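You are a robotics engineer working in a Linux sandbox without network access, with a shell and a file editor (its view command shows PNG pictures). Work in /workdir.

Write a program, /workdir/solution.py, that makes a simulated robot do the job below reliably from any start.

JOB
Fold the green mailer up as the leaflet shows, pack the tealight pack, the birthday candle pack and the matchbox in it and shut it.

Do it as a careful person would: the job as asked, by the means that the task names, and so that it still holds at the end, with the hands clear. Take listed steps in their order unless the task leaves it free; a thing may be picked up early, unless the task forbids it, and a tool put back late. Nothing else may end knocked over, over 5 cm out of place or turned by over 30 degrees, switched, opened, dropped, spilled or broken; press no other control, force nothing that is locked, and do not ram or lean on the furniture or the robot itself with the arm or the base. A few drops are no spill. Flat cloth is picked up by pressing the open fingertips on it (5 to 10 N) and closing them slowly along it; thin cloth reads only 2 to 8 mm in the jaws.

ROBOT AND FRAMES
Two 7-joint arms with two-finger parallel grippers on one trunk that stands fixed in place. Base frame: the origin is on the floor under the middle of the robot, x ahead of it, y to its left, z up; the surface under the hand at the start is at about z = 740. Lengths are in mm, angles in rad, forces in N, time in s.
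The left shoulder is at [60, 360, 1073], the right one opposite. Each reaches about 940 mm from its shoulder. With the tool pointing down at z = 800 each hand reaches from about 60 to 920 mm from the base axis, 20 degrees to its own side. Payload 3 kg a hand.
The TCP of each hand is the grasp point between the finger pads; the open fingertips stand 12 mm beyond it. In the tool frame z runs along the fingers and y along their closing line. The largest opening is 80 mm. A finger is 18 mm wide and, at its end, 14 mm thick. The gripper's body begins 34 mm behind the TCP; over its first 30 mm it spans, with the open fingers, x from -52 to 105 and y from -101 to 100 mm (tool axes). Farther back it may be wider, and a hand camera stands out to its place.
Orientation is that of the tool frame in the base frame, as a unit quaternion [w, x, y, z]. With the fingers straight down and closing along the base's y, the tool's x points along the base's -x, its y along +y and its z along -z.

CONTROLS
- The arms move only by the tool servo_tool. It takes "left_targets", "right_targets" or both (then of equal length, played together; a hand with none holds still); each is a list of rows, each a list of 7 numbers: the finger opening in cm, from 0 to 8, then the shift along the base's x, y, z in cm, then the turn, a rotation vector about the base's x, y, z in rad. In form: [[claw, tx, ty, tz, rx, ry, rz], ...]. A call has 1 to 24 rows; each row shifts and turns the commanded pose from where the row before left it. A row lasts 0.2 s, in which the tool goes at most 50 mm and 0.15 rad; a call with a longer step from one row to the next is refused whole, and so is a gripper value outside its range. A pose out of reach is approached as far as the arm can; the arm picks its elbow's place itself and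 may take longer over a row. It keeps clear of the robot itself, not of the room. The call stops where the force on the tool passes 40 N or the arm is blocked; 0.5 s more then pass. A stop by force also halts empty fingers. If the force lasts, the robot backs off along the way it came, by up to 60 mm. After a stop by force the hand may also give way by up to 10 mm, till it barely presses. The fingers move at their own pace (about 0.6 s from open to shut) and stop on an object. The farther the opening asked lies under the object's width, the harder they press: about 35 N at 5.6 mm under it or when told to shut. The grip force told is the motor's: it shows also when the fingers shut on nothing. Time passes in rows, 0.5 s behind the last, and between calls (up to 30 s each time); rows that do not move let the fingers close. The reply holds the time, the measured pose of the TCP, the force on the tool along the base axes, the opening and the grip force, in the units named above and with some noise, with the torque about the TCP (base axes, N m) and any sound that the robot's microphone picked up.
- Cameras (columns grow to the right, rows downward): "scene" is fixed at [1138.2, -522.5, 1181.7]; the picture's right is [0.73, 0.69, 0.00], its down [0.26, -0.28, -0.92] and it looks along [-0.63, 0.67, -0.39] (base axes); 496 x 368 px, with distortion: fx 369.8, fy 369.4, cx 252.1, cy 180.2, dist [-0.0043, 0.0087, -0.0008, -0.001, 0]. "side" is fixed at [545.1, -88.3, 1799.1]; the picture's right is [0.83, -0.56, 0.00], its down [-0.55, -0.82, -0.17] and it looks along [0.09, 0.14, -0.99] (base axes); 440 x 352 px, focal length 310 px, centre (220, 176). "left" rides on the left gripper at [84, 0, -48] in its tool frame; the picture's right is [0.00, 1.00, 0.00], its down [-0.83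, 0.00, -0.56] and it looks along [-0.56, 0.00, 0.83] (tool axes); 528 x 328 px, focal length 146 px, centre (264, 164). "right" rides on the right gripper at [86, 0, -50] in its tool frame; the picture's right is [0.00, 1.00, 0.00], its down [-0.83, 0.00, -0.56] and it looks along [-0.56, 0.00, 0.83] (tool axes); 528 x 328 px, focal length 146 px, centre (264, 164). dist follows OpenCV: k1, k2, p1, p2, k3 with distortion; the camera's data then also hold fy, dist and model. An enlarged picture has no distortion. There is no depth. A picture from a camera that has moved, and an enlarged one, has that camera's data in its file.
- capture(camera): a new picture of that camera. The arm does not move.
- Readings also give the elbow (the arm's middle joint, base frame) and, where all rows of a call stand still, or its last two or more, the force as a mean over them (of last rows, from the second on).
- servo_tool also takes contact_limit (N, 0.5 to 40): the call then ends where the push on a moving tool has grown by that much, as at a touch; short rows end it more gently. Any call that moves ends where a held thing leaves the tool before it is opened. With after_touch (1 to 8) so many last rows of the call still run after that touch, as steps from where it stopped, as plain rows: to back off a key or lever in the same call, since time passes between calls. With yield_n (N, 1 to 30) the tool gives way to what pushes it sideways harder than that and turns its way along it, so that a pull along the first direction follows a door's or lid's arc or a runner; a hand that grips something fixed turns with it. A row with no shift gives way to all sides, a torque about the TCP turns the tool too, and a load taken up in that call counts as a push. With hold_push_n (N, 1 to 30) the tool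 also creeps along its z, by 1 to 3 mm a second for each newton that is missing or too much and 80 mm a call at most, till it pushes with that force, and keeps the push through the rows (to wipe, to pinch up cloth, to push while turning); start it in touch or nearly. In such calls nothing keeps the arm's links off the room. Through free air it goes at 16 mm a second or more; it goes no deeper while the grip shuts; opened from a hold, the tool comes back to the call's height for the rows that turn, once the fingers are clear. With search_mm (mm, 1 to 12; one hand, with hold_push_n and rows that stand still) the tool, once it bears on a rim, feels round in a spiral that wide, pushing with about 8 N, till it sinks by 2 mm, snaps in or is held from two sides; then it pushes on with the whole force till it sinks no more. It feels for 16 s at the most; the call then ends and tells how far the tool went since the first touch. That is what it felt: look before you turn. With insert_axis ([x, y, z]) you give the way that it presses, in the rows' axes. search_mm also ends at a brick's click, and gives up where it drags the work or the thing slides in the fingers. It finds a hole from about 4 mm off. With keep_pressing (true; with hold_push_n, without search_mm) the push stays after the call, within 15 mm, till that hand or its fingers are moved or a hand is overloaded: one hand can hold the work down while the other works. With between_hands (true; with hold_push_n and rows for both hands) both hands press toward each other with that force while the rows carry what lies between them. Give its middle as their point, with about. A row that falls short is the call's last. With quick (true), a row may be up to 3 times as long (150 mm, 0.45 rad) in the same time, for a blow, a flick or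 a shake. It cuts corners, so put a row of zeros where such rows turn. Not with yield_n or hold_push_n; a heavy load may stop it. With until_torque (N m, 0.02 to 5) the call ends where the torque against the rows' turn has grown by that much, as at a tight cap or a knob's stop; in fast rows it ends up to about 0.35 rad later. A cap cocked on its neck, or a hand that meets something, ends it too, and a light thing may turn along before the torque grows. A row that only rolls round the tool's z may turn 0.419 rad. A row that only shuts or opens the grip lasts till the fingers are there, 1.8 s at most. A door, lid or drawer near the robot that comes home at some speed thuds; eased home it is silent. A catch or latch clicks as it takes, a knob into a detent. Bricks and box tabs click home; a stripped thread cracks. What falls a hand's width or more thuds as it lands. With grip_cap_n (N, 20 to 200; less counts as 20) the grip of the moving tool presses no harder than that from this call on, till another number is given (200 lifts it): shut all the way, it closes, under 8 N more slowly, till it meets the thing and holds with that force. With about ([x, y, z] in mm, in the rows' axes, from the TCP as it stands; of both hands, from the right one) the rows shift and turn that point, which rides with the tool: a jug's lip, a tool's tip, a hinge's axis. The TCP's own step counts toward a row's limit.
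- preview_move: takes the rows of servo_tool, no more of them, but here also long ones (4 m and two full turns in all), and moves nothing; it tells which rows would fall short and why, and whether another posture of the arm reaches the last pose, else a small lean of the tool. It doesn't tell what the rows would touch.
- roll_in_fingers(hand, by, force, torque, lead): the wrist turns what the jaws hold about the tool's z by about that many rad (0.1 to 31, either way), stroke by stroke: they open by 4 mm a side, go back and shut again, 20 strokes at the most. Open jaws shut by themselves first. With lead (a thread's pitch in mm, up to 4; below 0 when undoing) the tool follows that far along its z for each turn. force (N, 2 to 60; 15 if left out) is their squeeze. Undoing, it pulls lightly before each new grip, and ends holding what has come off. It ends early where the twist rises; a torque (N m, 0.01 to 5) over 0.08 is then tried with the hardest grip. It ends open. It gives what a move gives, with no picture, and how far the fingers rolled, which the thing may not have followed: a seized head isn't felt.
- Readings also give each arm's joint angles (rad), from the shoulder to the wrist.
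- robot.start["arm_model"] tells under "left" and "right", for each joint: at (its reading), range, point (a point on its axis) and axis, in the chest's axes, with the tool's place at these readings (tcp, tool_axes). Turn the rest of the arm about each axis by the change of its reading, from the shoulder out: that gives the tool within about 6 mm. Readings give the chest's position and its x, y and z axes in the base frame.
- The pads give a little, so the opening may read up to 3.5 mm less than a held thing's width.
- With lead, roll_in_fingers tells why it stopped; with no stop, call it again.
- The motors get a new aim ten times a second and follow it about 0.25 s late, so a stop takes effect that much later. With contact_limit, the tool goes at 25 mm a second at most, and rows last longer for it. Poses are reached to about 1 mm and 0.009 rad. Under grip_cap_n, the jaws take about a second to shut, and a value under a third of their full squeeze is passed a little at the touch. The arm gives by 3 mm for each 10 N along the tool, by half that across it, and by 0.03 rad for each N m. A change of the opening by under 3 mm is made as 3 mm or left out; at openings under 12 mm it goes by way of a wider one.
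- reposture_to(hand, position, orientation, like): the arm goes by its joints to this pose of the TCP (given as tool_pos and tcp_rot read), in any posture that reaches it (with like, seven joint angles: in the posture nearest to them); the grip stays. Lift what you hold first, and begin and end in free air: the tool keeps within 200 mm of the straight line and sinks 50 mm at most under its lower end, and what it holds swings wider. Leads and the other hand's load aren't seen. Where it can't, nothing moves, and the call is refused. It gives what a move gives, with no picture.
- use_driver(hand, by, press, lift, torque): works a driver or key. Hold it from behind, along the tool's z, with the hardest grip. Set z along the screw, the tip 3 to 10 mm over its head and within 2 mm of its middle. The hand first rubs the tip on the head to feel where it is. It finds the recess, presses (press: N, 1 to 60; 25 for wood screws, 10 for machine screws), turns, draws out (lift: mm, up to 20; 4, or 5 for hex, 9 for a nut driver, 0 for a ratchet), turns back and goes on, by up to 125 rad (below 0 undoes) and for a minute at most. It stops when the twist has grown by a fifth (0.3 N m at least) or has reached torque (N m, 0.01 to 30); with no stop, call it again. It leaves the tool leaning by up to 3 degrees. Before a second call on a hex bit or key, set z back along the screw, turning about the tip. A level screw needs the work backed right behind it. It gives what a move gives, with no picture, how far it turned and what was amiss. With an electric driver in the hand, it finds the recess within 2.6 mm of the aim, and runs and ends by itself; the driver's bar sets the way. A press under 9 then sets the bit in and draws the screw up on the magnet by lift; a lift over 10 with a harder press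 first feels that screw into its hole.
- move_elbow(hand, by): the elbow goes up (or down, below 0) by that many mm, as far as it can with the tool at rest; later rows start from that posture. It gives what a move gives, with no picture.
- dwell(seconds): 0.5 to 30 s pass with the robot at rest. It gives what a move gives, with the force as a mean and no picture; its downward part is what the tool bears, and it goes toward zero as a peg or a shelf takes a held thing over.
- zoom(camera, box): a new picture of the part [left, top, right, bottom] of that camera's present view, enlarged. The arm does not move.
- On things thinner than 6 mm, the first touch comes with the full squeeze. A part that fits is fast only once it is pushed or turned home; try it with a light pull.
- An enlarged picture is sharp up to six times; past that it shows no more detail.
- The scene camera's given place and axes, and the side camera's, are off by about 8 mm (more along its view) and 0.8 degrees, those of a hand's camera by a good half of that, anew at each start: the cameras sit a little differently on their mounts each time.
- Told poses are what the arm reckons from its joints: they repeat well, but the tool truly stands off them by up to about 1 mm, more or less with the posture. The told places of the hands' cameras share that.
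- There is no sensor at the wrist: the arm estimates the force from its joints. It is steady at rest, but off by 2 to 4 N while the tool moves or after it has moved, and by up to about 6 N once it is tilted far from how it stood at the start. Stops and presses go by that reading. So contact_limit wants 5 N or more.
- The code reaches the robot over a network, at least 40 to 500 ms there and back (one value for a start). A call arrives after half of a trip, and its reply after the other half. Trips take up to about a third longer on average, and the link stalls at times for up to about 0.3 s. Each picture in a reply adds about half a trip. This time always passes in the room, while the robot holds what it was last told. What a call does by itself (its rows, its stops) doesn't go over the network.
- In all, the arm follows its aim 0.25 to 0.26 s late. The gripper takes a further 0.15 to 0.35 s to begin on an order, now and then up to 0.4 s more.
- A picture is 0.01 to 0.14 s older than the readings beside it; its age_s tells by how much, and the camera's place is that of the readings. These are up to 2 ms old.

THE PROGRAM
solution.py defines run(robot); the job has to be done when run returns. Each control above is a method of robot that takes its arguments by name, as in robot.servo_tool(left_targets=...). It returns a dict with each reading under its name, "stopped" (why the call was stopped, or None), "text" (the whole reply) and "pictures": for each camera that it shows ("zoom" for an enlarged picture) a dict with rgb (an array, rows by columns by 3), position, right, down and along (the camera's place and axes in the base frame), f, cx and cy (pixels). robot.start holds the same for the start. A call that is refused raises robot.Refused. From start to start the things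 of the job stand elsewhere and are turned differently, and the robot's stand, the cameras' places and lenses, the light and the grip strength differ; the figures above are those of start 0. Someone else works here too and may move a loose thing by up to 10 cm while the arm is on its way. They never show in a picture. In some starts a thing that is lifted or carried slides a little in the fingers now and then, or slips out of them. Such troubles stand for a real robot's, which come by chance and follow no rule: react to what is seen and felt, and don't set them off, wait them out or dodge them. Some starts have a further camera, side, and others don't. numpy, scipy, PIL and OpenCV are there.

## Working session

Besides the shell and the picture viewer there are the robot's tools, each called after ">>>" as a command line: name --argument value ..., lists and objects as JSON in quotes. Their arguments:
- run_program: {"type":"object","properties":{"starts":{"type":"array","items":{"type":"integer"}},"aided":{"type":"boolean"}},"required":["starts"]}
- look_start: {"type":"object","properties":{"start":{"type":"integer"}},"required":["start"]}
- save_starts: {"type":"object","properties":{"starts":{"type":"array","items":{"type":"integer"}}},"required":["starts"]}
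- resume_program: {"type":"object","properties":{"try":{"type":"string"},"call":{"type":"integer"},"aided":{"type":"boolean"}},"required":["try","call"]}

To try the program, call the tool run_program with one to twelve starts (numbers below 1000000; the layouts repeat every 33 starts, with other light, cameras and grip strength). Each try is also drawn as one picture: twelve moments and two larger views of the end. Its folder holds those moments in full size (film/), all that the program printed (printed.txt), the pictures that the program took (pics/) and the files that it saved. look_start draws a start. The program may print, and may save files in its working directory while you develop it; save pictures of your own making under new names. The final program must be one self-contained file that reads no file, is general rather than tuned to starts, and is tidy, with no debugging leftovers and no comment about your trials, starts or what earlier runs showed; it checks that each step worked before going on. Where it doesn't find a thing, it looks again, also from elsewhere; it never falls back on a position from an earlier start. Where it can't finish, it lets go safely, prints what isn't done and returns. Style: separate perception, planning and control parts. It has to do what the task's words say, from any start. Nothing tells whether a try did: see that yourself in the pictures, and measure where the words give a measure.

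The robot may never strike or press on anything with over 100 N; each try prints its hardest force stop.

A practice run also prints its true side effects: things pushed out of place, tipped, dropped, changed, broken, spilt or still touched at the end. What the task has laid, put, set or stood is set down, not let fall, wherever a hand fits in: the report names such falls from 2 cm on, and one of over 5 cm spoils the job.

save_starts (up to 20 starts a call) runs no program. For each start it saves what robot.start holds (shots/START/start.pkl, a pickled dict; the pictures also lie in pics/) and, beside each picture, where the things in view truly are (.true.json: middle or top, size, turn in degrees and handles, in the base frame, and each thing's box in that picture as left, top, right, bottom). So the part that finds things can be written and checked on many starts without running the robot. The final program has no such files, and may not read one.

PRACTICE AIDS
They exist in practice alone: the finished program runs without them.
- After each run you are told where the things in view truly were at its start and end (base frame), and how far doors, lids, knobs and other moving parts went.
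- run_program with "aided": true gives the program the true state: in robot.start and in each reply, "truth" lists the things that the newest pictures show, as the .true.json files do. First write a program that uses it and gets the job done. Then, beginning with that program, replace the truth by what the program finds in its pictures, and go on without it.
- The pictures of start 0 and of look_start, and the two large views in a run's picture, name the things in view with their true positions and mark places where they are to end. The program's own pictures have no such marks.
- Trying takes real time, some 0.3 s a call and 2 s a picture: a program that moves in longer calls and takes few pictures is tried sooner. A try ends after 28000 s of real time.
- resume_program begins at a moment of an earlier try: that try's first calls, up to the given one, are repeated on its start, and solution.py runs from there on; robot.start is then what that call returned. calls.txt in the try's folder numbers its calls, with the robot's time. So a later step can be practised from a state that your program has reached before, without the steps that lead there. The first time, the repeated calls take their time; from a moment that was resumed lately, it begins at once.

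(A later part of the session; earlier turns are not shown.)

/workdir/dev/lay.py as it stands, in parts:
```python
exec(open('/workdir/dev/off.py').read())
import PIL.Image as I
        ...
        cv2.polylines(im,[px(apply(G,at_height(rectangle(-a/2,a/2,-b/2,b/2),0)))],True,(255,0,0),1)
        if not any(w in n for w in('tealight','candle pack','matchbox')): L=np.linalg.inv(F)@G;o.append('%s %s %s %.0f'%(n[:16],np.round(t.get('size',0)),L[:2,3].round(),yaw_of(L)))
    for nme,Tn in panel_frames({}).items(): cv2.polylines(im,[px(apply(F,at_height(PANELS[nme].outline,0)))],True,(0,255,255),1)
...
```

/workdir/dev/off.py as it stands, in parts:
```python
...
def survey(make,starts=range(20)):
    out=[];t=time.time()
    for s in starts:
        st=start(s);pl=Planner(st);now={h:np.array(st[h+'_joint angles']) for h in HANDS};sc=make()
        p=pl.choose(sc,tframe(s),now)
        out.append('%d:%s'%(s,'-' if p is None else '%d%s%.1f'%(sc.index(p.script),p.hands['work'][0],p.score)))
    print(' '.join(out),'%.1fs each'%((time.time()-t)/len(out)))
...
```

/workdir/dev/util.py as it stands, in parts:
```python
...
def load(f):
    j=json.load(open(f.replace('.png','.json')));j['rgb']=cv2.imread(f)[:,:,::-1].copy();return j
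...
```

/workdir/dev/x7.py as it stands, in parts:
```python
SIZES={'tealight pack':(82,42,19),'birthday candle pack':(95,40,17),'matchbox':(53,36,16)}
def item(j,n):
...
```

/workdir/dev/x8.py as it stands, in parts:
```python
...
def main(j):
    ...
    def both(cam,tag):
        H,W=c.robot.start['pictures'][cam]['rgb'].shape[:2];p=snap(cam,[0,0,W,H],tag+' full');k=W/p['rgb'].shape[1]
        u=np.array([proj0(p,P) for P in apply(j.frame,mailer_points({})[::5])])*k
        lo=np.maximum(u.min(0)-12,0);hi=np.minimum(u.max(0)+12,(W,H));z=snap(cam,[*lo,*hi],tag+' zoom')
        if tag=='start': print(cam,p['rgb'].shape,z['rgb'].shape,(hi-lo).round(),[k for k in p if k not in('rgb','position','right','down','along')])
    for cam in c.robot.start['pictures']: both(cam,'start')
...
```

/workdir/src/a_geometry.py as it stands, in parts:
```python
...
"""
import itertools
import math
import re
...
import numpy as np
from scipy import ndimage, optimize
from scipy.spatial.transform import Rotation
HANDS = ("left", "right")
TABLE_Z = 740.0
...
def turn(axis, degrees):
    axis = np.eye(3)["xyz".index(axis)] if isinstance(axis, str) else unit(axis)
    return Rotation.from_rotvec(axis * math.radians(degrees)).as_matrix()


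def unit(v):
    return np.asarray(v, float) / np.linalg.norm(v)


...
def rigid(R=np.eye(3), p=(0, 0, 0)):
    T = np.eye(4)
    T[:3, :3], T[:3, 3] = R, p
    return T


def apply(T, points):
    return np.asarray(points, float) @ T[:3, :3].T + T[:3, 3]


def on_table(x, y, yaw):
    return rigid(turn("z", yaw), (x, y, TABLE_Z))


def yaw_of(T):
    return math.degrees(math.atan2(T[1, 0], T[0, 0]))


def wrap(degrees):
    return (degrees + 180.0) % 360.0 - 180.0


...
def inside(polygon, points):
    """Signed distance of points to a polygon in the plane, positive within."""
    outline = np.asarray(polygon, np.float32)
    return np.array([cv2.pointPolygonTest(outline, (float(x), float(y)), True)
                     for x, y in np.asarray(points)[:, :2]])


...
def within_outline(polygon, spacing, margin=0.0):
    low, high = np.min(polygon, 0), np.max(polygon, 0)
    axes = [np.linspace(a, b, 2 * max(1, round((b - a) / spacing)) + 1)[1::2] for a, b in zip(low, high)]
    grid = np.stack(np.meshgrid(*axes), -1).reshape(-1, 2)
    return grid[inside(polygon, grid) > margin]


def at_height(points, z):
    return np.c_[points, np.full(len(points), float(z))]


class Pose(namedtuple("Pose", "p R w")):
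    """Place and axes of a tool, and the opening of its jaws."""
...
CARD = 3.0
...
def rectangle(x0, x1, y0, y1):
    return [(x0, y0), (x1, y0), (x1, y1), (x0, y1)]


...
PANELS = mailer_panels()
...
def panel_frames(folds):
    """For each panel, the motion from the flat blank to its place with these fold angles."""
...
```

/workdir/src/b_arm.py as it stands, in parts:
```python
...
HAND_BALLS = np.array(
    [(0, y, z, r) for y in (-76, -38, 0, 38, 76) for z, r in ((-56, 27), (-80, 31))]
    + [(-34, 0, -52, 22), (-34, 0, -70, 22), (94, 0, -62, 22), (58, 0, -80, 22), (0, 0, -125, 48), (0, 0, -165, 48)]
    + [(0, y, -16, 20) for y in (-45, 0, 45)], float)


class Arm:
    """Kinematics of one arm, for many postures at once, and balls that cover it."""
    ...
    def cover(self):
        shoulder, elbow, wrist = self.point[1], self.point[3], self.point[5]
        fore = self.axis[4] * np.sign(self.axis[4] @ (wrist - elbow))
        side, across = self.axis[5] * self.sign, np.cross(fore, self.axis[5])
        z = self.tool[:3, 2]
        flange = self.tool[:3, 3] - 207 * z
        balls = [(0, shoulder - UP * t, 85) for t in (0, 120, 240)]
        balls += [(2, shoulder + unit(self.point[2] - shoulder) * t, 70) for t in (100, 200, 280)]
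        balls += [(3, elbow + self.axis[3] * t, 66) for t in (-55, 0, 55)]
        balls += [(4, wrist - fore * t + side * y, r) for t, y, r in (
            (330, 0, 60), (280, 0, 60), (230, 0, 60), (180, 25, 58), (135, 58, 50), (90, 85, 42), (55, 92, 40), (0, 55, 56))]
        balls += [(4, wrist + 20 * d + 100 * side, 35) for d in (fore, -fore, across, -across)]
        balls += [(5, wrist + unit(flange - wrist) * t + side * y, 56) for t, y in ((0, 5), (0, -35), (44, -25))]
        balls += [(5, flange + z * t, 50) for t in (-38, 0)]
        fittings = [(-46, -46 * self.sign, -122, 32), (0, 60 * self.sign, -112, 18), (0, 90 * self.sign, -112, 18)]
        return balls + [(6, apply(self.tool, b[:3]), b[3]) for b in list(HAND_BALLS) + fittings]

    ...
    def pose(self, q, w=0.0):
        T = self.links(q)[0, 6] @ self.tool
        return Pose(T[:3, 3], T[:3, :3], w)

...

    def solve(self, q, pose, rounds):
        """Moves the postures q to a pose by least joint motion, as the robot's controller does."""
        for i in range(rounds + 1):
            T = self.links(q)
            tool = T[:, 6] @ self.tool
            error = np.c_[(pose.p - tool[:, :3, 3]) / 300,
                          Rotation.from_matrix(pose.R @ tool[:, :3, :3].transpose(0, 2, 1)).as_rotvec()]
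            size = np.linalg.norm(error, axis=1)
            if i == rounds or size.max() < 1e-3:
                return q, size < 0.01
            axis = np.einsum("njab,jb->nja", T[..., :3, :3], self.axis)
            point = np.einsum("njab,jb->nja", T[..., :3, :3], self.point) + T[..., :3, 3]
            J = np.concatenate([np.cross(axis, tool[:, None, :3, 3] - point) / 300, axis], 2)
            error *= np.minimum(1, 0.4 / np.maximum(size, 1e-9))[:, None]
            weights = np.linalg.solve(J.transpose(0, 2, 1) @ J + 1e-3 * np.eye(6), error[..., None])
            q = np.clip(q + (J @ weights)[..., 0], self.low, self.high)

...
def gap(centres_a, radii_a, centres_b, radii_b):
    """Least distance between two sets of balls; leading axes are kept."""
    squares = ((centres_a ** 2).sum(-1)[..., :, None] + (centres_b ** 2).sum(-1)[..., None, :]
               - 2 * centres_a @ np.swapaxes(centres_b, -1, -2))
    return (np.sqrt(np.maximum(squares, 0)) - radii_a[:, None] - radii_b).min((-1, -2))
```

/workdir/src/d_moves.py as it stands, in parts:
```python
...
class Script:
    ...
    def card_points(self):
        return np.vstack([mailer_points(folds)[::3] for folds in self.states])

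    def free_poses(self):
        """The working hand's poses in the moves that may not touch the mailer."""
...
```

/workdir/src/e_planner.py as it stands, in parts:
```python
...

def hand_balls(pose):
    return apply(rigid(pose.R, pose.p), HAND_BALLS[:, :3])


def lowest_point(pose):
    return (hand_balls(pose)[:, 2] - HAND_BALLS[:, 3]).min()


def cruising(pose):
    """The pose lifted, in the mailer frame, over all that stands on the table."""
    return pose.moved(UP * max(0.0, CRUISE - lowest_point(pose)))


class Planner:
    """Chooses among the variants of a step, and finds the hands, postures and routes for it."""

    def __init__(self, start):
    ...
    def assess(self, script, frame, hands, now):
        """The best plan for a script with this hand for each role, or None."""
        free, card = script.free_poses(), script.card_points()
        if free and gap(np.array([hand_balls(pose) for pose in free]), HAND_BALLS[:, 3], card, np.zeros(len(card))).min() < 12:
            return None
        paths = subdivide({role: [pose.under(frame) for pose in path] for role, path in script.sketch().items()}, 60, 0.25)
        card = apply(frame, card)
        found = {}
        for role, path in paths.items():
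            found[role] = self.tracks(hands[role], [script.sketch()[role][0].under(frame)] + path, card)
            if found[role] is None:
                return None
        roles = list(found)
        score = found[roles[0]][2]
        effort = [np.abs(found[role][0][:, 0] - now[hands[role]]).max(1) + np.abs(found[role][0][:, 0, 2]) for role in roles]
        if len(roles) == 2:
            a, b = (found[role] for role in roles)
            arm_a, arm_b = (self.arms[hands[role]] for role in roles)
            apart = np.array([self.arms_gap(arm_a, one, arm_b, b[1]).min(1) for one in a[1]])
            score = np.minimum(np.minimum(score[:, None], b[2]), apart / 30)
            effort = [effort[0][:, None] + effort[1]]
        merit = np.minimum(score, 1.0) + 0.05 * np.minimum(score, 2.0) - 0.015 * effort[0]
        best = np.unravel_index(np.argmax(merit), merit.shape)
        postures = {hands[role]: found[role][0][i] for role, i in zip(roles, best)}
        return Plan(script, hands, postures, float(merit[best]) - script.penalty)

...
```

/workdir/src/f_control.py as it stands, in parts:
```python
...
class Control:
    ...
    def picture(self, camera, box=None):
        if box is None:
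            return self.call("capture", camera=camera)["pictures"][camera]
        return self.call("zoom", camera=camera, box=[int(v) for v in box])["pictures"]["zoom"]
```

View /tmp/m.png

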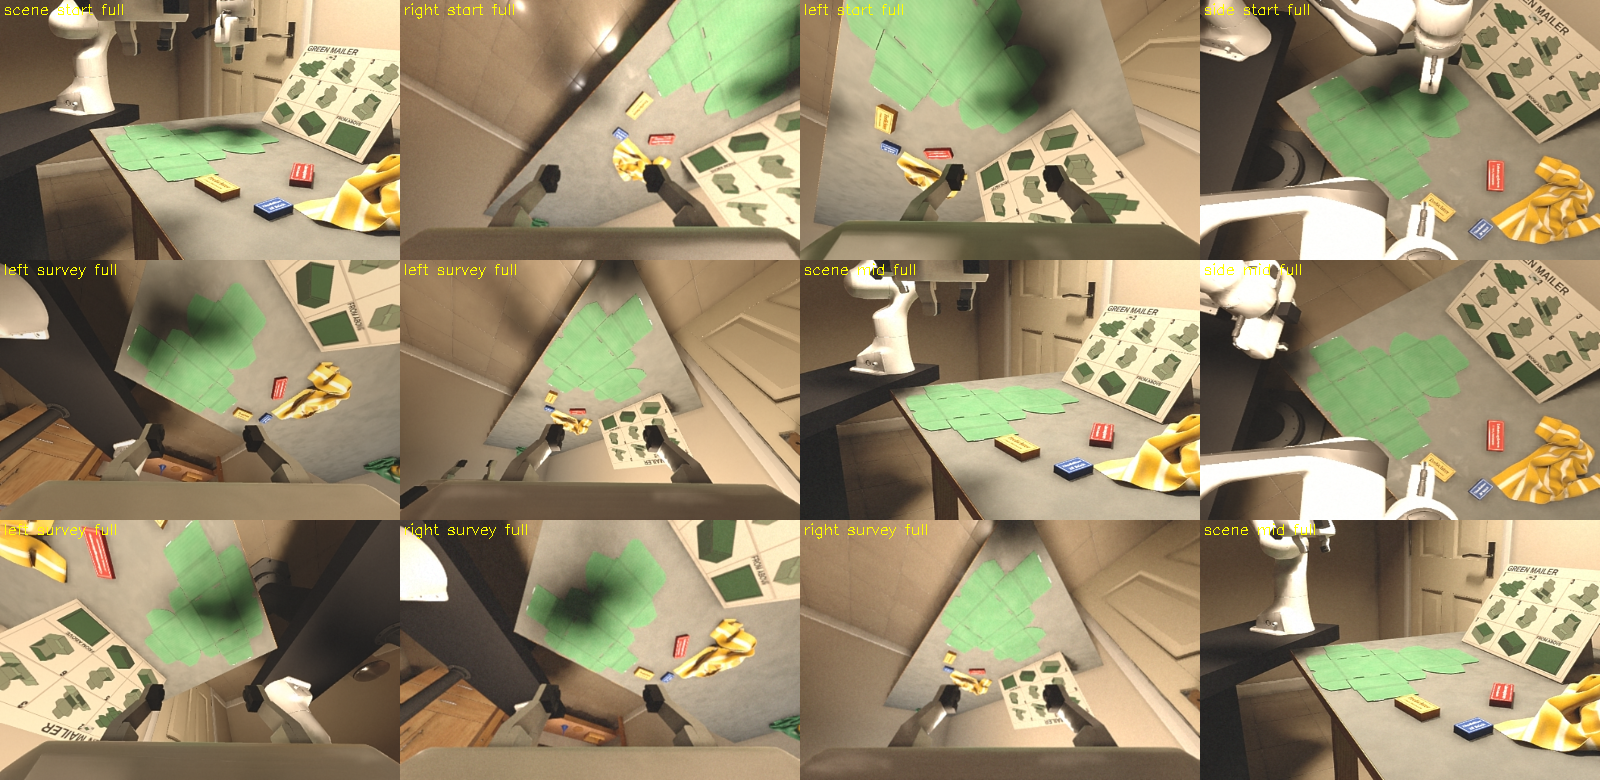

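```bash
cd /workdir; python3 - <<'E'
exec(open('/workdir/dev/off.py').read())
np.set_printoptions(precision=2)
def pr(p,P):
    d=P-np.array(p['position']);z=d@np.array(p['along']);return np.c_[p['cx']+p['f']*(d@np.array(p['right']))/z,p['cy']+p['f']*(d@np.array(p['down']))/z]
def col(p,P):
    u=pr(p,P).round().astype(int);H,W=p['rgb'].shape[:2];u=u[(u>=0).all(1)&(u[:,0]<W)&(u[:,1]<H)]
    c=np.log(p['rgb'][u[:,1],u[:,0]]+4.);return np.c_[c[:,0]-c[:,1],c[:,2]-c[:,1],c[:,1]]
for s in (0,2,6,10,12):
    d=pickle.load(open(f'runs/077_start{s}/survey.pkl','rb'));F=d['frame'];seen=set()
    for v in d['views'][8:]:
        if not v['tag'].endswith('full') or v['cam'] in seen or v['cam']=='right': continue
        seen.add(v['cam']);p=v['pic']
        t=np.median(col(p,apply(F,np.array([(x*g,y,0) for g in(1,-1) for x,y in((170,90),(170,-90),(160,140),(165,180),(110,270),(190,85))]))),0)
        m=col(p,apply(F,at_height(within_outline(rectangle(-70,70,-100,270),10),3)))-t
        o='%d %s tab%s in%s..%s'%(s,v['cam'],t,np.percentile(m,10,0),np.percentile(m,90,0))
        for n in('tealight pack','birthday candle pack','matchbox'):
            T=d['T'][n];a,b,h=T['size'];o+=' %s%s'%(n[0],np.median(col(p,apply(on_table(*T['centre'][:2],T['yaw']),at_height(within_outline(rectangle(-a/2.5,a/2.5,-b/2.5,b/2.5),4),h))),0)[:2]-t[:2])
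        print(o)
import PIL.Image as I
def chroma(rgb,t=None):
    c=np.log(cv2.GaussianBlur(rgb.astype('f4'),(0,0),.8)+4);a=c[...,0]-c[...,1];b=c[...,2]-c[...,1];return a,b
d=pickle.load(open(f'runs/077_start2/survey.pkl','rb'));V=[v['pic']['rgb'] for v in d['views'] if v['tag'].endswith('full')]
ims=[V[4],V[6],np.array(I.open('runs/076_start8/pics/661_zoom.png'))[...,:3],np.array(I.open('runs/073_start8/pics/664_zoom.png'))[...,:3]]
cols=[]
for im in ims:
    im=cv2.resize(im,(400,270));a,b=chroma(im);g=lambda x:np.repeat(np.clip(128+x*250,0,255).astype('u1')[...,None],3,2)
    cols.append(np.vstack([im,g(a-.12),g(b+.17)]))
I.fromarray(np.hstack(cols)).save('/tmp/m.png')
E
```

```text
0 left tab[ 0.1  -0.18  5.19] in[-0.41 -0.3  -0.69]..[-0.33 -0.2   0.27] t[ 0.02 -0.37] b[ 0.07 -0.01] m[-0.09  0.26]
0 scene tab[ 0.09 -0.16  5.22] in[-0.37 -0.25  0.11]..[-0.32 -0.21  0.22] t[-0.02 -0.35] b[ 0.62 -0.02] m[-0.2   0.41]
0 side tab[ 0.06 -0.14  5.06] in[-0.38 -0.25  0.11]..[-0.33 -0.22  0.21] t[ 0.08 -0.38] b[ 0.49 -0.02] m[-0.12  0.32]
2 left tab[ 0.11 -0.19  4.79] in[-0.4  -0.3   0.17]..[-0.33 -0.22  0.58] t[ 0.03 -0.34] b[ 0.4  -0.02] m[-0.14  0.3 ]
2 scene tab[ 0.11 -0.19  5.39] in[-0.35 -0.24  0.11]..[-0.3  -0.19  0.17] t[-0.11 -0.21] b[ 0.37 -0.  ] m[-0.16  0.34]
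2 side tab[ 0.09 -0.16  5.2 ] in[-0.38 -0.24  0.1 ]..[-0.33 -0.21  0.19] t[-0.06 -0.16] b[0.31 0.01] m[-0.13  0.33]
6 left tab[ 0.   -0.1   5.01] in[-0.39 -0.28 -0.05]..[-0.33 -0.21  0.42] t[ 0.1  -0.53] b[ 0.66 -0.1 ] m[-0.15  0.35]
6 scene tab[ 0.06 -0.14  5.22] in[-0.37 -0.24  0.12]..[-0.32 -0.21  0.21] t[ 0.09 -0.63] b[ 0.7  -0.07] m[-0.17  0.38]
6 side tab[ 0.06 -0.15  5.09] in[-0.39 -0.26  0.09]..[-0.34 -0.22  0.2 ] t[ 0.16 -0.57] b[ 0.15 -0.03] m[-0.17  0.41]
10 left tab[ 0.   -0.01  5.55] in[-0.32 -0.4  -0.61]..[-0.    0.01  0.  ] t[-0.   -0.14] b[ 0.14 -0.08] m[-0.05  0.01]
10 scene tab[ 0.13 -0.15  5.27] in[-0.37 -0.25  0.1 ]..[-0.33 -0.22  0.19] t[ 0.   -0.48] b[ 0.49 -0.03] m[-0.19  0.39]
10 side tab[ 0.09 -0.17  4.97] in[-0.39 -0.26  0.12]..[-0.34 -0.22  0.2 ] t[ 0.15 -0.51] b[ 0.48 -0.04] m[-0.11  0.29]
12 left tab[ 0.1  -0.18  5.08] in[-0.4  -0.3  -0.37]..[-0.34 -0.21  0.28] t[ 0.02 -0.32] b[0.55 0.  ] m[-0.16  0.34]
12 scene tab[-0.01 -0.21  5.36] in[-0.27 -0.17  0.06]..[-0.22 -0.14  0.15] t[ 0.1  -0.24] b[0.16 0.06] m[-0.01  0.34]
12 side tab[ 0.1  -0.19  5.03] in[-0.39 -0.26  0.11]..[-0.34 -0.23  0.2 ] t[ 0.07 -0.39] b[ 0.62 -0.04] m[-0.12  0.31]
```

View /tmp/m.png

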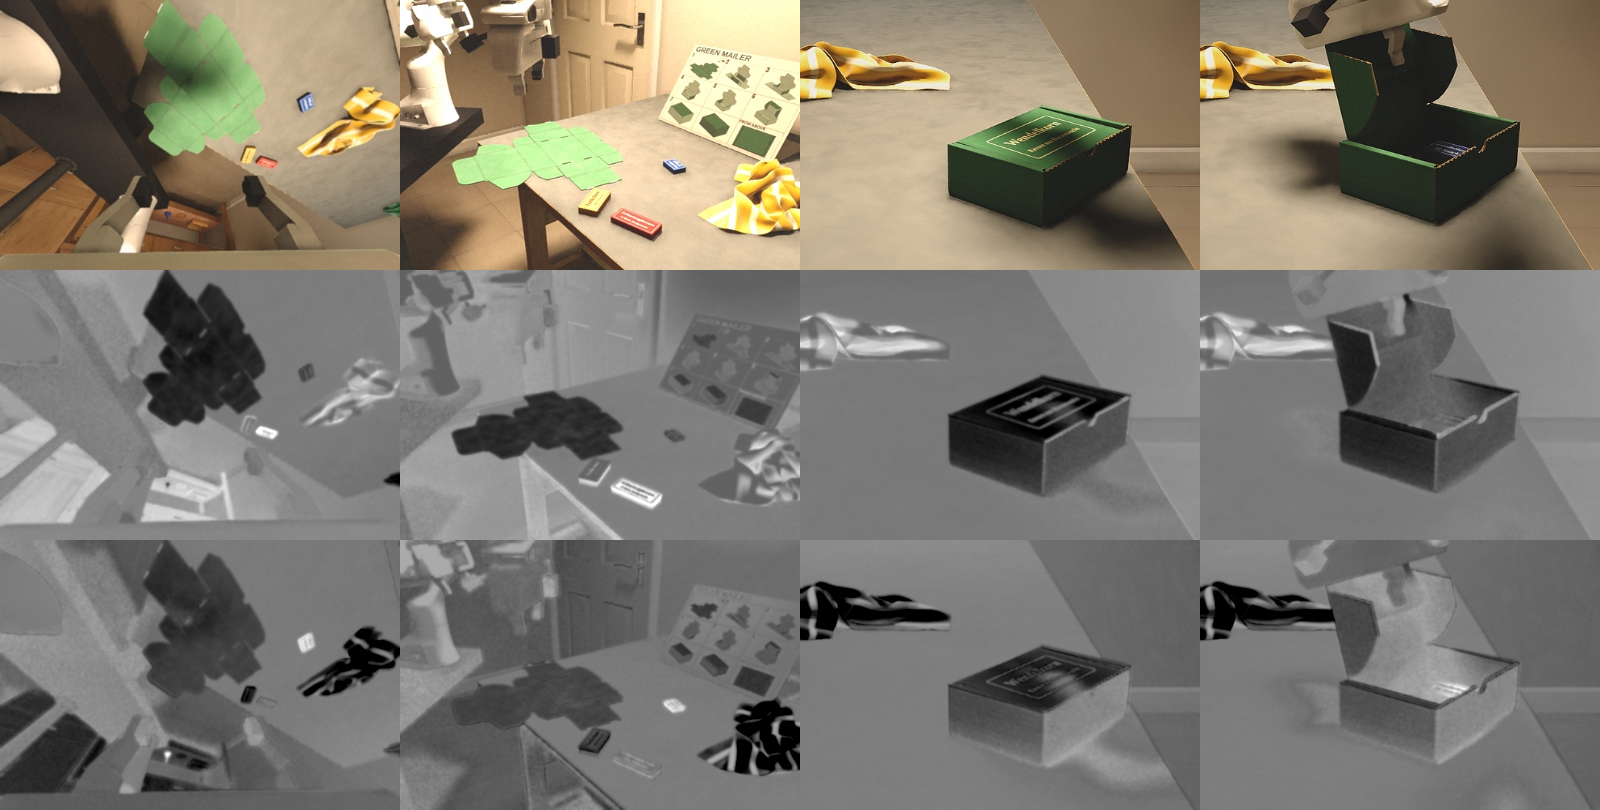

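```bash
cd /workdir; python3 - <<'E'
s=open('src/b_arm.py').read()
s=s.replace('''(0, 0, -125, 48), (0, 0, -165, 48)]
    + [(0, y, -16, 20) for y in (-45, 0, 45)], float)
''','''(0, 0, -125, 48), (0, 0, -165, 48)], float)
FINGER_ROOM = [(0, y, -16, 20) for y in (-45, 0, 45)]


def hand_balls(pose):
    """Balls (x, y, z, radius) that cover a hand with its fingers."""
    fingers = [(0, side * (pose.w / 2 + y), z, r) for side in (1, -1) for y, z, r in ((7, 2, 11), (8, -12, 12), (15, -26, 15))]
    balls = np.vstack([HAND_BALLS, fingers])
    return np.c_[apply(rigid(pose.R, pose.p), balls[:, :3]), balls[:, 3]]
''')
s=s.replace("for b in list(HAND_BALLS) + fittings]","for b in fittings + list(HAND_BALLS) + FINGER_ROOM]")
s=s.replace('''    def solve(self''','''    def body(self, q, pose):
        """Balls (x, y, z, radius) that cover the arm in one posture, with its hand at a pose."""
        return np.vstack([np.c_[self.balls(q)[0], self.radius][:-len(HAND_BALLS) - len(FINGER_ROOM)], hand_balls(pose)])

    def solve(self''')
open('src/b_arm.py','w').write(s)
s=open('src/e_planner.py').read()
s=s.replace('''def hand_balls(pose):
    return apply(rigid(pose.R, pose.p), HAND_BALLS[:, :3])


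def lowest_point(pose):
    return (hand_balls(pose)[:, 2] - HAND_BALLS[:, 3]).min()
''','''def lowest_point(pose):
    balls = hand_balls(pose)
    return (balls[:, 2] - balls[:, 3]).min()


def hand_gap(poses, points):
    """Least distance between a hand at any of these poses and some points."""
    if not len(poses) or not len(points):
        return math.inf
    balls = np.vstack([hand_balls(pose) for pose in poses])
    return (spatial.cKDTree(points).query(balls[:, :3])[0] - balls[:, 3]).min()
''')
s=s.replace('''        free, card = script.free_poses(), script.card_points()
        if free and gap(np.array([hand_balls(pose) for pose in free]), HAND_BALLS[:, 3], card, np.zeros(len(card))).min() < 12:
''','''        card = script.card_points()
        if hand_gap(script.free_poses(), card) < 12:
''')
open('src/e_planner.py','w').write(s)
s=open('src/a_geometry.py').read()
s=s.replace("from scipy import ndimage, optimize","from scipy import ndimage, optimize, spatial").replace("import itertools\n","import copy\nimport itertools\n")
open('src/a_geometry.py','w').write(s)
E
cat > src/c_perception.py <<'E'
# --------------------------------------------------------------- perception
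# Things are found by their colour, in pictures that are laid over each other on
# the table; then the outlines of their models are fitted to all pictures at once.

CAMERA_ERROR = [5.0] * 3 + [0.012] * 3 + [0.04]


def vote(value, threshold, softness):
    return np.clip((value - threshold) / softness, -1, 1)


COLOURS = {  # votes from -1 to 1, by how much redder and bluer than the table a pixel is
    "green": lambda red, blue: np.minimum(vote(-red, 0.15, 0.1), vote(-blue, -0.3, 0.1)),
    "yellow": lambda red, blue: np.minimum(vote(-blue, 0.16, 0.1), vote(red, -0.17, 0.06)),
    "red": lambda red, blue: np.minimum(vote(red, 0.2, 0.12), vote(blue + 0.7 * red, 0.0, 0.1)),
    "blue": lambda red, blue: np.minimum(vote(blue, 0.16, 0.1), vote(blue - red, 0.25, 0.1)),
    "table": lambda red, blue: vote(-np.hypot(red, blue / 2), -0.065, 0.04),
}


class View:
    """A picture with its camera; pixels that the arms cover have no vote."""

    def __init__(self, camera, picture):
        self.camera, self.rgb = camera, np.asarray(picture["rgb"], np.float32)
        self.position = np.array(picture["position"], float)
        self.axes = np.array([picture[key] for key in ("right", "down", "along")], float)
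        self.f, self.centre = float(picture["f"]), np.array([picture["cx"], picture["cy"]], float) - 0.5
        self.size = np.array(self.rgb.shape[1::-1])
        logs = np.log(cv2.GaussianBlur(self.rgb, (0, 0), 0.7) + 1)
        self.hues = np.dstack([logs[..., 0] - logs[..., 1], logs[..., 2] - logs[..., 1]])
        self.tint, self.free = np.zeros(2), np.ones(self.rgb.shape[:2], np.float32)

    def corrected(self, error):
        """The view with its camera shifted, turned and its focal length scaled."""
        view = copy.copy(self)
        view.position = self.position + np.dot(error[:3], self.axes)
        view.axes = Rotation.from_rotvec(error[3:6]).as_matrix() @ self.axes
        view.f = self.f * math.exp(error[6])
        return view

    def depth(self, points):
        return np.maximum((points - self.position) @ self.axes[2], 1.0)

    def project(self, points):
        return self.centre + self.f * ((points - self.position) @ self.axes[:2].T) / self.depth(points)[..., None]

    def hide(self, balls):
        columns, rows = (np.arange(2, n + 2, 4) - c for n, c in zip(self.size, self.centre))
        rays = np.dstack([*np.meshgrid(columns, rows), np.full((len(rows), len(columns)), self.f)]) @ self.axes
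        rays /= np.linalg.norm(rays, axis=2, keepdims=True)
        offsets = balls[:, :3] - self.position
        tangents = (offsets ** 2).sum(1) - balls[:, 3] ** 2
        outside = tangents > 0
        covered = (rays @ offsets[outside].T > np.sqrt(tangents[outside])).any(2)
        self.free = cv2.resize(1 - covered.astype(np.float32), tuple(self.size), interpolation=cv2.INTER_NEAREST)

    def votes(self, colour):
        red, blue = np.moveaxis(self.hues - self.tint, 2, 0)
        return (COLOURS[colour](red, blue) * self.free).astype(np.float32)

    def tints(self, points):
        """The hues of those of the points that can be seen."""
        pixels = self.project(points)[None]
        return sample(self.hues, pixels)[0][sample(self.free, pixels)[0] > 0.9]


def sample(image, pixels):
    return cv2.remap(image, np.clip(pixels, -9, 9999).astype(np.float32), None, cv2.INTER_LINEAR)


class TopView:
    """A grid over the table on which the views are averaged."""

    def __init__(self, low, high, cell):
        self.cell = cell
        self.grid = np.stack(np.meshgrid(*(np.arange(a, b, cell) for a, b in zip(low, high)), indexing="ij"), -1)

    def votes(self, views, colour, height):
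        points = np.dstack([self.grid, np.full(self.grid.shape[:2], TABLE_Z + height)])
        total, count = 0.0, 0.5
        for view in views:
            pixels = view.project(points)
            total, count = total + sample(view.votes(colour), pixels), count + sample(view.free, pixels)
        return total / count

    def search(self, layers, yaws, allowed=True):
        """The best place for a pattern, and its score. A layer is a map of votes with points and their weights."""
        reach = math.ceil(max(np.linalg.norm(points, axis=1).max() for _, points, _ in layers) / self.cell)
        best = (-math.inf, None)
        for yaw in yaws:
            score = 0.0
            for votes, points, weights in layers:
                kernel = np.zeros((2 * reach + 1,) * 2, np.float32)
                cells = np.round(points @ turn("z", yaw)[:2, :2].T / self.cell).astype(int) + reach
                np.add.at(kernel, tuple(cells.T), weights)
                score = score + cv2.filter2D(np.float32(votes), -1, kernel, borderType=cv2.BORDER_CONSTANT)
            score = np.where(allowed, score, -1.0)
            at = np.unravel_index(np.argmax(score), score.shape)
            if score[at] > best[0]:
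                best = (float(score[at]), dict(zip(("x", "y", "yaw"), (*self.grid[at], float(yaw)))))
        return best


def pattern(outlines, spacing, margin):
    """Points within some outlines, and in a band round them."""
    corners = np.vstack(outlines)
    (x0, y0), (x1, y1) = corners.min(0) - margin, corners.max(0) + margin
    points = within_outline(rectangle(x0, x1, y0, y1), spacing)
    depth = np.max([inside(outline, points) for outline in outlines], 0)
    return points[depth >= 0], points[(depth < -margin / 4) & (depth > -margin)]


def evenly(points, total):
    return points, np.full(len(points), total / len(points))


def frame_of(state):
    return rigid(turn("z", state["yaw"]) @ turn("y", state.get("pitch", 0.0)),
                 (state["x"], state["y"], TABLE_Z + state.get("z", 0.0)))


class Shape:
    """Flat faces of one colour on rigid parts. parts gives their frames for a state;
    a face is the number of its part and its corners, anticlockwise from outside."""

    def __init__(self, colour, parts, faces, spacing):
        self.colour, self.parts = colour, parts
        self.corners = np.vstack([corners for _, corners in faces])
        self.corner_part = np.concatenate([[part] * len(corners) for part, corners in faces])
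        self.cuts = np.cumsum([len(corners) for _, corners in faces])[:-1]
        edges = [(face, part, a + (b - a) * t, unit(b - a))
                 for face, (part, corners) in enumerate(faces) for a, b in zip(corners, np.roll(corners, -1, 0))
                 for t in np.linspace(0, 1, 2 * max(1, round(np.linalg.norm(b - a) / spacing)) + 1)[1::2]]
        self.face, self.part, self.points, self.tangents = (np.array(column) for column in zip(*edges))

    @staticmethod
    def place(frames, points):
        return np.einsum("nab,nb->na", frames[:, :3, :3], points) + frames[:, :3, 3]

    def hull(self, state):
        return self.place(self.parts(state)[self.corner_part], self.corners)

    def draw(self, view, hull):
        """The silhouette in a view, and which faces look at the camera."""
        mask, facing = np.zeros(view.free.shape, np.uint8), []
        for polygon in np.split(np.clip(view.project(hull), -3000, 3000), self.cuts):
            facing.append(cv2.contourArea(np.float32(polygon), True) < 0)
            cv2.fillPoly(mask, [np.int32(np.round(polygon * 16))], 1, shift=4)
        return mask, np.array(facing)

    def edges(self, view, votes, state, reach):
        """The points on the silhouette's rim that can be seen, their normals in the picture,
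        and the pixels where the colour ends (nan where it does not, within reach)."""
        frames = self.parts(state)[self.part]
        points = self.place(frames, self.points)
        pixels = view.project(points)
        along = view.project(self.place(frames, self.points + self.tangents)) - pixels
        normals = along[:, ::-1] * (-1, 1) / np.maximum(np.linalg.norm(along, axis=1), 1e-6)[:, None]
        scale = view.f / view.depth(points)
        mask, facing = self.draw(view, self.hull(state))
        probes = pixels[:, None] + normals[:, None] * (np.outer(scale, (-3, 0, 3.5, 6)) + (-1, 0, 1.5, 2))[..., None]
        filled = sample(np.float32(mask), probes) > 0.5
        chosen = np.flatnonzero(facing[self.face] & filled[:, 0] & ~filled[:, 2:].any(1) & (sample(view.free, probes) > 0.9).all(1))
        if not len(chosen):
            return chosen, np.zeros((0, 2)), np.zeros((0, 2))
        pixels, normals, scale = pixels[chosen], normals[chosen], np.median(scale[chosen])
        side, span = round(3 + 4 * scale), round(2 + 2 * reach * scale)
        offsets = np.arange(-span - side, span + side + 1) / 2
        lines = pixels[:, None] + normals[:, None] * offsets[:, None]
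        means = ndimage.uniform_filter1d(sample(votes, lines), side, axis=1)
        inner, outer = np.roll(means, side // 2 + 1, 1), np.roll(means, -(side // 2) - 1, 1)
        step = np.where((np.abs(offsets) <= span / 2) & (inner > 0.1) & (outer < -0.1), inner - outer, -1)
        at = np.argmax(step - 0.6 * np.abs(offsets) / span, 1)
        change = (np.gradient(sample(view.rgb, lines), axis=1) ** 2).sum(2)
        found = offsets[at]
        for _ in range(3):
            weights = change * np.exp(-((offsets - found[:, None]) / 1.5) ** 2) + 1e-9 * (offsets == offsets[at, None])
            found = weights @ offsets / weights.sum(1)
        found[step[np.arange(len(at)), at] < 0.7] = np.nan
        return chosen, normals, pixels + normals * found[:, None]


def mailer_shape():
    def parts(state):
        return frame_of(state) @ np.array(list(panel_frames(state).values()))

    faces = []
    for part, panel in enumerate(PANELS.values()):
        outline = np.array(panel.outline, np.float32)
        outline = outline if cv2.contourArea(outline, True) > 0 else outline[::-1]
        faces += [(part, at_height(outline, CARD)), (part, at_height(outline[::-1], 0))]
    return Shape("green", parts, faces, 7)


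def pack_shape(colour, size):
    outline = np.array(rectangle(-size[0] / 2, size[0] / 2, -size[1] / 2, size[1] / 2))
    top, bottom = at_height(outline, size[2]), at_height(outline, 0)
    sides = [np.array([bottom[i - 1], bottom[i], top[i], top[i - 1]]) for i in range(4)]
    return Shape(colour, lambda state: frame_of(state)[None], [(0, face) for face in [top, bottom[::-1]] + sides], 4)


def camera_error(state, camera):
    return np.array([state.get((camera, k), 0.0) for k in range(len(CAMERA_ERROR))])


Fit = namedtuple("Fit", "state spread agreement points")


def fit(shape, state, free, views, reaches=(10, 6, 3, 3)):
    """Fits a shape's silhouette to the views. free tells, for the entries of the state that may change,
    by about how much; entries (camera, k) correct the cameras."""
    names, sigma = list(free), np.array(list(free.values()), float)
    first = np.array([state.get(name, 0.0) for name in names])
    votes = [view.votes(shape.colour) for view in views]
    calibrated = {name[0] for name in names if isinstance(name, tuple)}

    def unpack(x):
        now = {**state, **dict(zip(names, first + x * sigma))}
        return now, [v.corrected(camera_error(now, v.camera)) if v.camera in calibrated else v for v in views]

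    def misfits(x):
        now, cameras = unpack(x)
        frames, parts = shape.parts(now), [np.zeros(0)]
        for view, (chosen, normals, targets) in zip(cameras, edges):
            points = shape.place(frames[shape.part[chosen]], shape.points[chosen])
            pixel = view.depth(points) / view.f
            parts.append(((view.project(points) - targets) * normals).sum(1) * pixel / np.hypot(0.7, 0.5 * pixel))
        return np.concatenate(parts)

    x = np.zeros(len(names))
    for reach in reaches:
        now, cameras = unpack(x)
        edges = [shape.edges(view, vote_map, now, reach) for view, vote_map in zip(cameras, votes)]
        raw = misfits(x)
        errors = raw[np.isfinite(raw)]
        slopes = np.array([(misfits(x + 1e-3 * d) - raw)[np.isfinite(raw)] / 1e-3 for d in np.eye(len(x))])
        step = np.zeros(len(x))
        for width in np.geomspace(reach, reach / 3, 5):
            weighted = slopes * 0.2 / (1 + ((errors + step @ slopes) / width) ** 2) ** 2
            normal = weighted @ slopes.T + np.eye(len(x))
            step = -np.linalg.solve(normal, weighted @ errors + x)
        x = x + step
    close = np.abs(misfits(x)) < 2.5
    spread = np.sqrt(np.diag(np.linalg.inv(normal))) * sigma
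    return Fit(unpack(x)[0], dict(zip(names, spread)), close.sum() / max(len(close), 1), int(close.sum()))


def scan(shape, state, choices, views, rounds=1):
    """Tries the given changes of the state, one entry after the other, for the silhouette with the most votes."""
    votes = [view.votes(shape.colour) for view in views]

    def merit(trial):
        hull = shape.hull(trial)
        return sum(cv2.mean(vote_map * shape.draw(view, hull)[0])[0] * vote_map.size
                   * min(view.depth(hull).mean() / view.f, 1.5) ** 2 for view, vote_map in zip(views, votes))

    for name, changes in list(choices.items()) * rounds:
        value = state.get(name, 0.0)
        change = max(changes, key=lambda change: merit({**state, name: value + change}) - 3 * abs(change))
        state = {**state, name: value + change}
    return state


MAILER = mailer_shape()
WORKSPACE = (100, -900), (1200, 900)


def find_blank(views):
    """The rough place of the flat blank, and a score up to 1."""
    top = TopView(*WORKSPACE, 8)
    card, around = pattern([panel.outline for panel in PANELS.values()], 8, 30)
    votes = top.votes(views, "green", CARD)
    return top.search([(votes, *evenly(card, 0.5)), (votes, *evenly(around, -0.5))], range(-180, 180, 4))
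E
cat >> dev/off.py <<'E'
def survey_views(s,folder='077'):
    d=pickle.load(open(f'/workdir/runs/{folder}_start{s}/survey.pkl','rb'));arms={h:Arm(d['start'],h) for h in HANDS};V=[]
    for v in d['views']:
        w=View(v['cam'],v['pic']);w.hide(np.vstack([arms[h].body(v['q'][h],Pose(*v['tool'][h])) for h in HANDS]));w.tag=v['tag'];V.append(w)
    return d,V
def overlay(shape,state,views,reach=4,cols=4,w=400,path='/tmp/m.png'):
    import PIL.Image as I
    t=[]
    for v in views:
        im=np.ascontiguousarray((255*(v.rgb/255)**.7*(0.55+.45*v.free[...,None])).astype('u1'));ch,n,tg=shape.edges(v,v.votes(shape.colour),state,reach)
        px=v.project(shape.place(shape.parts(state)[shape.part[ch]],shape.points[ch]))
        for p,q in zip(px,tg): cv2.circle(im,tuple(np.int32(p*16)),20,(255,0,0) if np.isnan(q[0]) else (255,0,255) if np.linalg.norm(p-q)>2.5 else (0,0,255),-1,cv2.LINE_AA,4)
        t.append(cv2.resize(im,(w,int(w*.68)),interpolation=cv2.INTER_AREA))
    while len(t)%cols: t.append(t[0]*0)
    I.fromarray(np.vstack([np.hstack(t[i:i+cols]) for i in range(0,len(t),cols)])).save(path)
E
cat > dev/p1.py <<'E'
exec(open('/workdir/dev/off.py').read())
np.set_printoptions(precision=2)
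for s in (0,2,6,10,12):
    d,V=survey_views(s);F=d['frame'];t0=time.time()
    first=[v for v in V if v.tag=='start full']
    for v in first: v.tint=np.median(v.tints(at_height(within_outline(rectangle(350,850,-400,400),20),740)),0)
    sc,st=find_blank(first);t1=time.time()
    ring=apply(frame_of(st),at_height(pattern([p.outline for p in PANELS.values()],8,60)[1],0))
    for cam in {v.camera for v in V}:
        t=np.median(np.vstack([v.tints(ring) for v in V if v.camera==cam]),0)
        for v in V:
            if v.camera==cam: v.tint=t
    Z=[v for v in V if v.tag.endswith('zoom')]
    free={'x':20,'y':20,'yaw':5};free.update({(c,k):e*(1 if c in HANDS else 2) for c in {v.camera for v in V} for k,e in enumerate(CAMERA_ERROR)})
    f=fit(MAILER,st,free,Z,(25,20,12,8,5,3,3))
    print(s,'%.2f'%sc,np.array([st['x']-F[0,3],st['y']-F[1,3],wrap(st['yaw']-yaw_of(F))]),'fit',np.array([f.state['x']-F[0,3],f.state['y']-F[1,3],wrap(f.state['yaw']-yaw_of(F))]),'%.2f'%f.agreement,f.points,'%.1f %.1fs'%(t1-t0,time.time()-t1))
    for c in sorted({v.camera for v in V}): print('   ',c,camera_error(f.state,c)*[1,1,1,57,57,57,100],(np.array([f.spread[c,k] for k in range(7)])*[1,1,1,57,57,57,100]).round(1))
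overlay(MAILER,f.state,[v.corrected(camera_error(f.state,v.camera)) for v in Z][:12])
E
python3 dev/p1.py
```

```text
0 0.79 [6.2  2.2  2.75] fit [-0.38  0.77  0.11] 0.94 2747 0.6 0.7s
    left [ -0.47   3.01 -12.31  -0.04  -0.08  -0.24  -0.02] [0.8 0.9 1.4 0.1 0.1 0.1 0.4]
    right [-2.81  3.58 13.19 -0.21 -0.25  0.57 -0.15] [0.6 1.  1.6 0.1 0.1 0.1 0.5]
    scene [-0.34  4.52  1.33 -0.33  0.18 -0.91  0.39] [2.1 1.4 7.9 0.1 0.1 0.1 0.8]
    side [-3.23  0.84 -0.49 -0.16  0.22  0.27 -0.4 ] [5.4 3.7 9.8 0.2 0.3 0.1 0.9]
2 0.79 [ 5.01 -4.97 -1.25] fit [-1.07  0.82  0.23] 0.92 2872 0.6 0.8s
    left [-0.5  -3.72 -0.43  0.56 -0.6  -0.14  0.63] [0.9 0.9 1.7 0.1 0.1 0.1 0.5]
    right [ 1.98  3.57  4.97  0.16 -0.11 -0.28  0.7 ] [0.8 0.9 1.7 0.1 0.1 0.1 0.5]
    scene [-2.76 -4.77  1.65  0.18 -0.1   0.11  1.89] [2.2 1.2 7.1 0.1 0.1 0.1 0.8]
    side [-6.25 -2.13 -1.86  0.52  0.16  0.06  0.64] [5.8 4.5 9.6 0.2 0.3 0.1 0.9]
6 0.82 [ 0.03  8.19 -1.03] fit [ 0.64  1.46 -0.14] 0.93 2924 0.5 1.2s
    left [-0.6  -1.82  4.56 -0.08  0.35 -0.22  0.23] [0.7 0.7 1.3 0.1 0.1 0.1 0.4]
    right [-1.09  3.8  14.79 -0.19  0.12 -0.06  0.26] [0.5 0.7 1.6 0.1 0.1 0.  0.5]
    scene [-0.6   1.06  8.96 -0.07  0.2  -0.54 -0.24] [1.2 1.2 5.  0.1 0.1 0.1 0.7]
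    side [ 2.58  2.18  0.43 -0.3   0.13  0.03  0.48] [5.8 5.5 9.6 0.3 0.3 0.1 1. ]
10 0.70 [-4.57 -7.99 -0.2 ] fit [-0.17  0.82  0.14] 0.69 2060 0.6 0.7s
    left [-1.42  2.12  1.71 -0.03  0.39 -0.24 -1.  ] [2.7 2.6 3.6 0.4 0.3 0.2 1.2]
    right [-9.27  2.53 -4.54  0.25  0.13 -0.01  0.39] [0.7 0.9 1.7 0.1 0.1 0.1 0.5]
    scene [ 0.41  0.84 -3.21  0.28  0.24  0.37  0.56] [1.8 1.3 5.2 0.1 0.1 0.1 0.6]
    side [ 3.6  -7.35  0.87 -0.2   0.34  0.18  0.22] [4.2 5.5 9.8 0.3 0.2 0.1 1. ]
12 0.72 [-6.04 -1.38 -0.01] fit [ 0.64 -0.4   0.02] 0.91 2766 0.6 0.7s
    left [-4.45 -1.39 -9.93  0.25 -0.06  0.65  0.43] [0.8 0.8 1.2 0.1 0.1 0.1 0.3]
    right [-1.57  1.88 -3.85  0.01 -0.   -0.08  0.11] [0.5 0.9 1.6 0.1 0.1 0.1 0.5]
    scene [-2.64 -0.85 -4.51  0.58 -1.19 -0.22 -1.08] [1.7 1.2 7.2 0.1 0.1 0.1 0.8]
    side [-7.29 -1.76  1.34  0.04 -0.69  0.39  0.63] [3.3 4.7 9.3 0.3 0.2 0.1 0.9]
```

View /tmp/m.png

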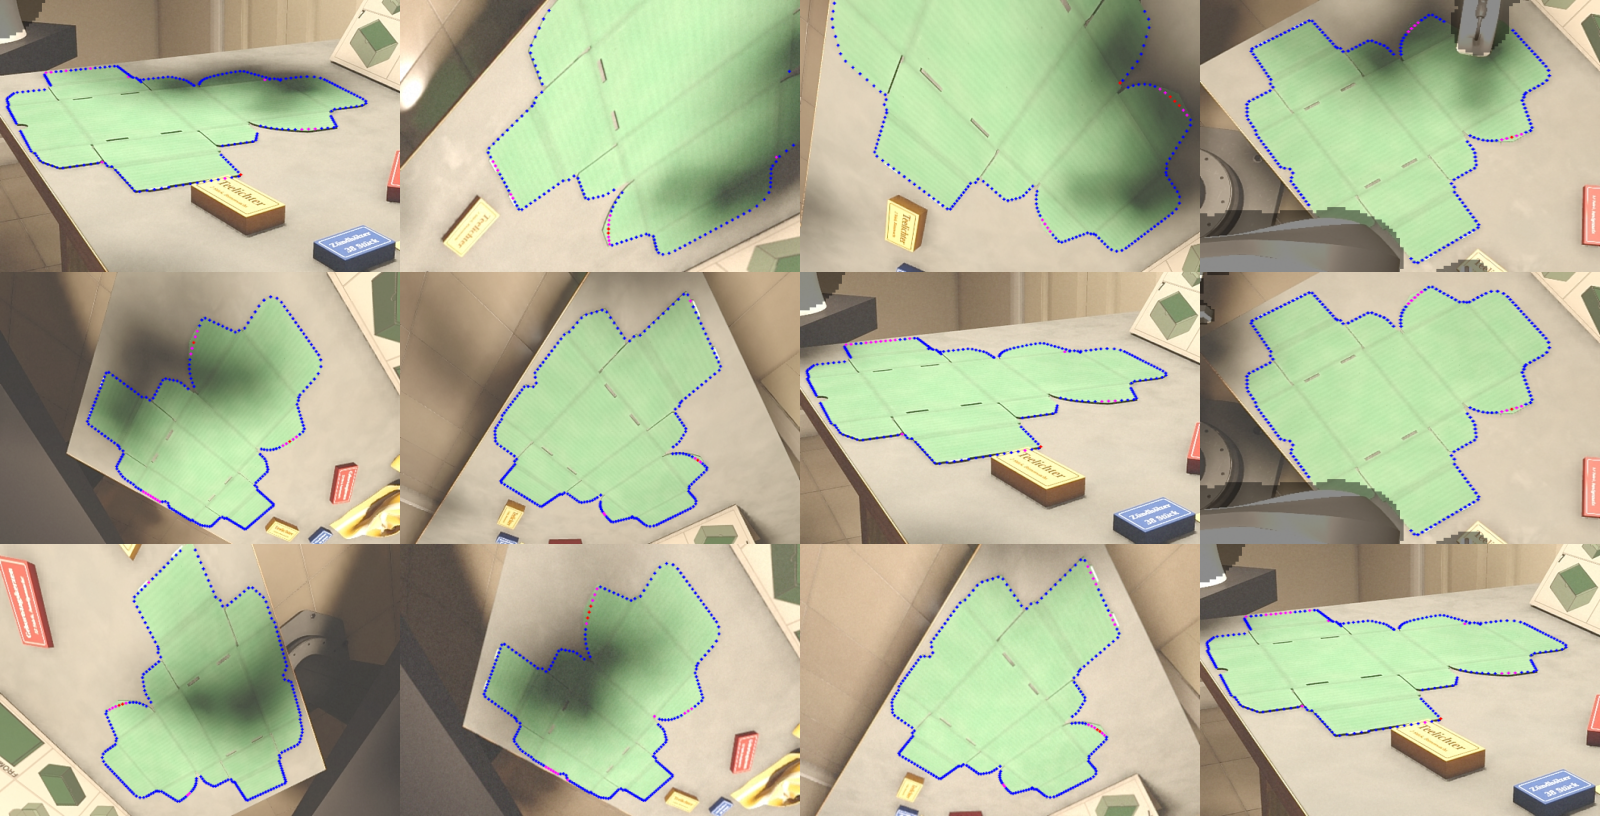

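```bash
cd /workdir; sed -i 's/^CAMERA_ERROR = .*/CAMERA_ERROR = [5.0, 5.0, 10.0, 0.012, 0.012, 0.012, 0.004]/' src/c_perception.py
cat > dev/p1.py <<'E'
exec(open('/workdir/dev/off.py').read())
np.set_printoptions(precision=2)
def calib(s,folder='077'):
    d,V=survey_views(s,folder);F=d['frame']
    first=[v for v in V if v.tag=='start full']
    for v in first: v.tint=np.median(v.tints(at_height(within_outline(rectangle(350,850,-400,400),20),740)),0)
    sc,st=find_blank(first)
    ring=apply(frame_of(st),at_height(pattern([p.outline for p in PANELS.values()],8,60)[1],0))
    for cam in {v.camera for v in V}:
        t=np.median(np.vstack([v.tints(ring) for v in V if v.camera==cam]),0)
        for v in V:
            if v.camera==cam: v.tint=t
    Z=[v for v in V if v.tag.endswith('zoom')]
    free={'x':20,'y':20,'yaw':5};free.update({(c,k):e*(1 if c in HANDS else 2) for c in {v.camera for v in V} for k,e in enumerate(CAMERA_ERROR)})
    f=fit(MAILER,st,free,Z,(25,20,12,8,5,3,3))
    print(s,'fit',np.array([f.state['x']-F[0,3],f.state['y']-F[1,3],wrap(f.state['yaw']-yaw_of(F))]),'%.2f'%f.agreement,f.points)
    return d,[v.corrected(camera_error(f.state,v.camera)) for v in V],f
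E
cat > /tmp/a.py <<'E'
exec(open('/workdir/dev/p1.py').read())
acc={}
for s in (0,2,6,12,10):
    d,V,f=calib(s);Z=[v for v in V if v.tag.endswith('zoom')];inv=np.linalg.inv(frame_of(f.state))
    if s==10: break
    for v in Z:
        if v.camera=='scene': continue
        ch,n,tg=MAILER.edges(v,v.votes('green'),f.state,8)
        r=np.c_[(tg-v.centre)/v.f,np.ones(len(tg))]@v.axes;P=apply(inv,v.position+r*((743-v.position[2])/r[:,2])[:,None])
        for i,p in zip(ch,P):
            q=MAILER.points[i];t=MAILER.tangents[i]
            if np.isfinite(p[0]): acc.setdefault((round(abs(q[0])),round(q[1])),[]).append((p-q)[:2]@(t[1],-t[0]))
print([(k,round(float(np.median(v)),1)) for k,v in sorted(acc.items(),key=lambda kv:kv[0][::-1]) if abs(np.median(v))>.75 and len(v)>8])
overlay(MAILER,f.state,[v for v in Z if v.camera=='left'])
E
python3 /tmp/a.py
```

```text
0 fit [-0.38  0.77  0.11] 0.94 2746
2 fit [-1.1   0.77  0.21] 0.92 2861
6 fit [ 0.64  1.46 -0.14] 0.93 2923
12 fit [ 0.64 -0.41  0.02] 0.91 2773
10 fit [-0.18  0.82  0.15] 0.69 2060
[((85, -120), 1.7), ((222, -35), 1.5), ((222, -28), 1.6), ((222, -21), 1.7), ((222, 21), 1.9), ((222, 28), 1.6), ((222, 35), 1.6), ((85, 120), 2.0), ((114, 150), 1.3), ((118, 156), 2.6), ((120, 164), 4.3), ((123, 171), 6.2), ((125, 178), 7.5), ((127, 185), 5.7), ((128, 193), 3.9), ((130, 200), 3.0), ((130, 207), 2.0), ((128, 212), 1.0), ((121, 215), 1.0), ((114, 217), 1.1), ((107, 220), 0.8), ((101, 222), 0.8), ((77, 228), 3.2)]
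```

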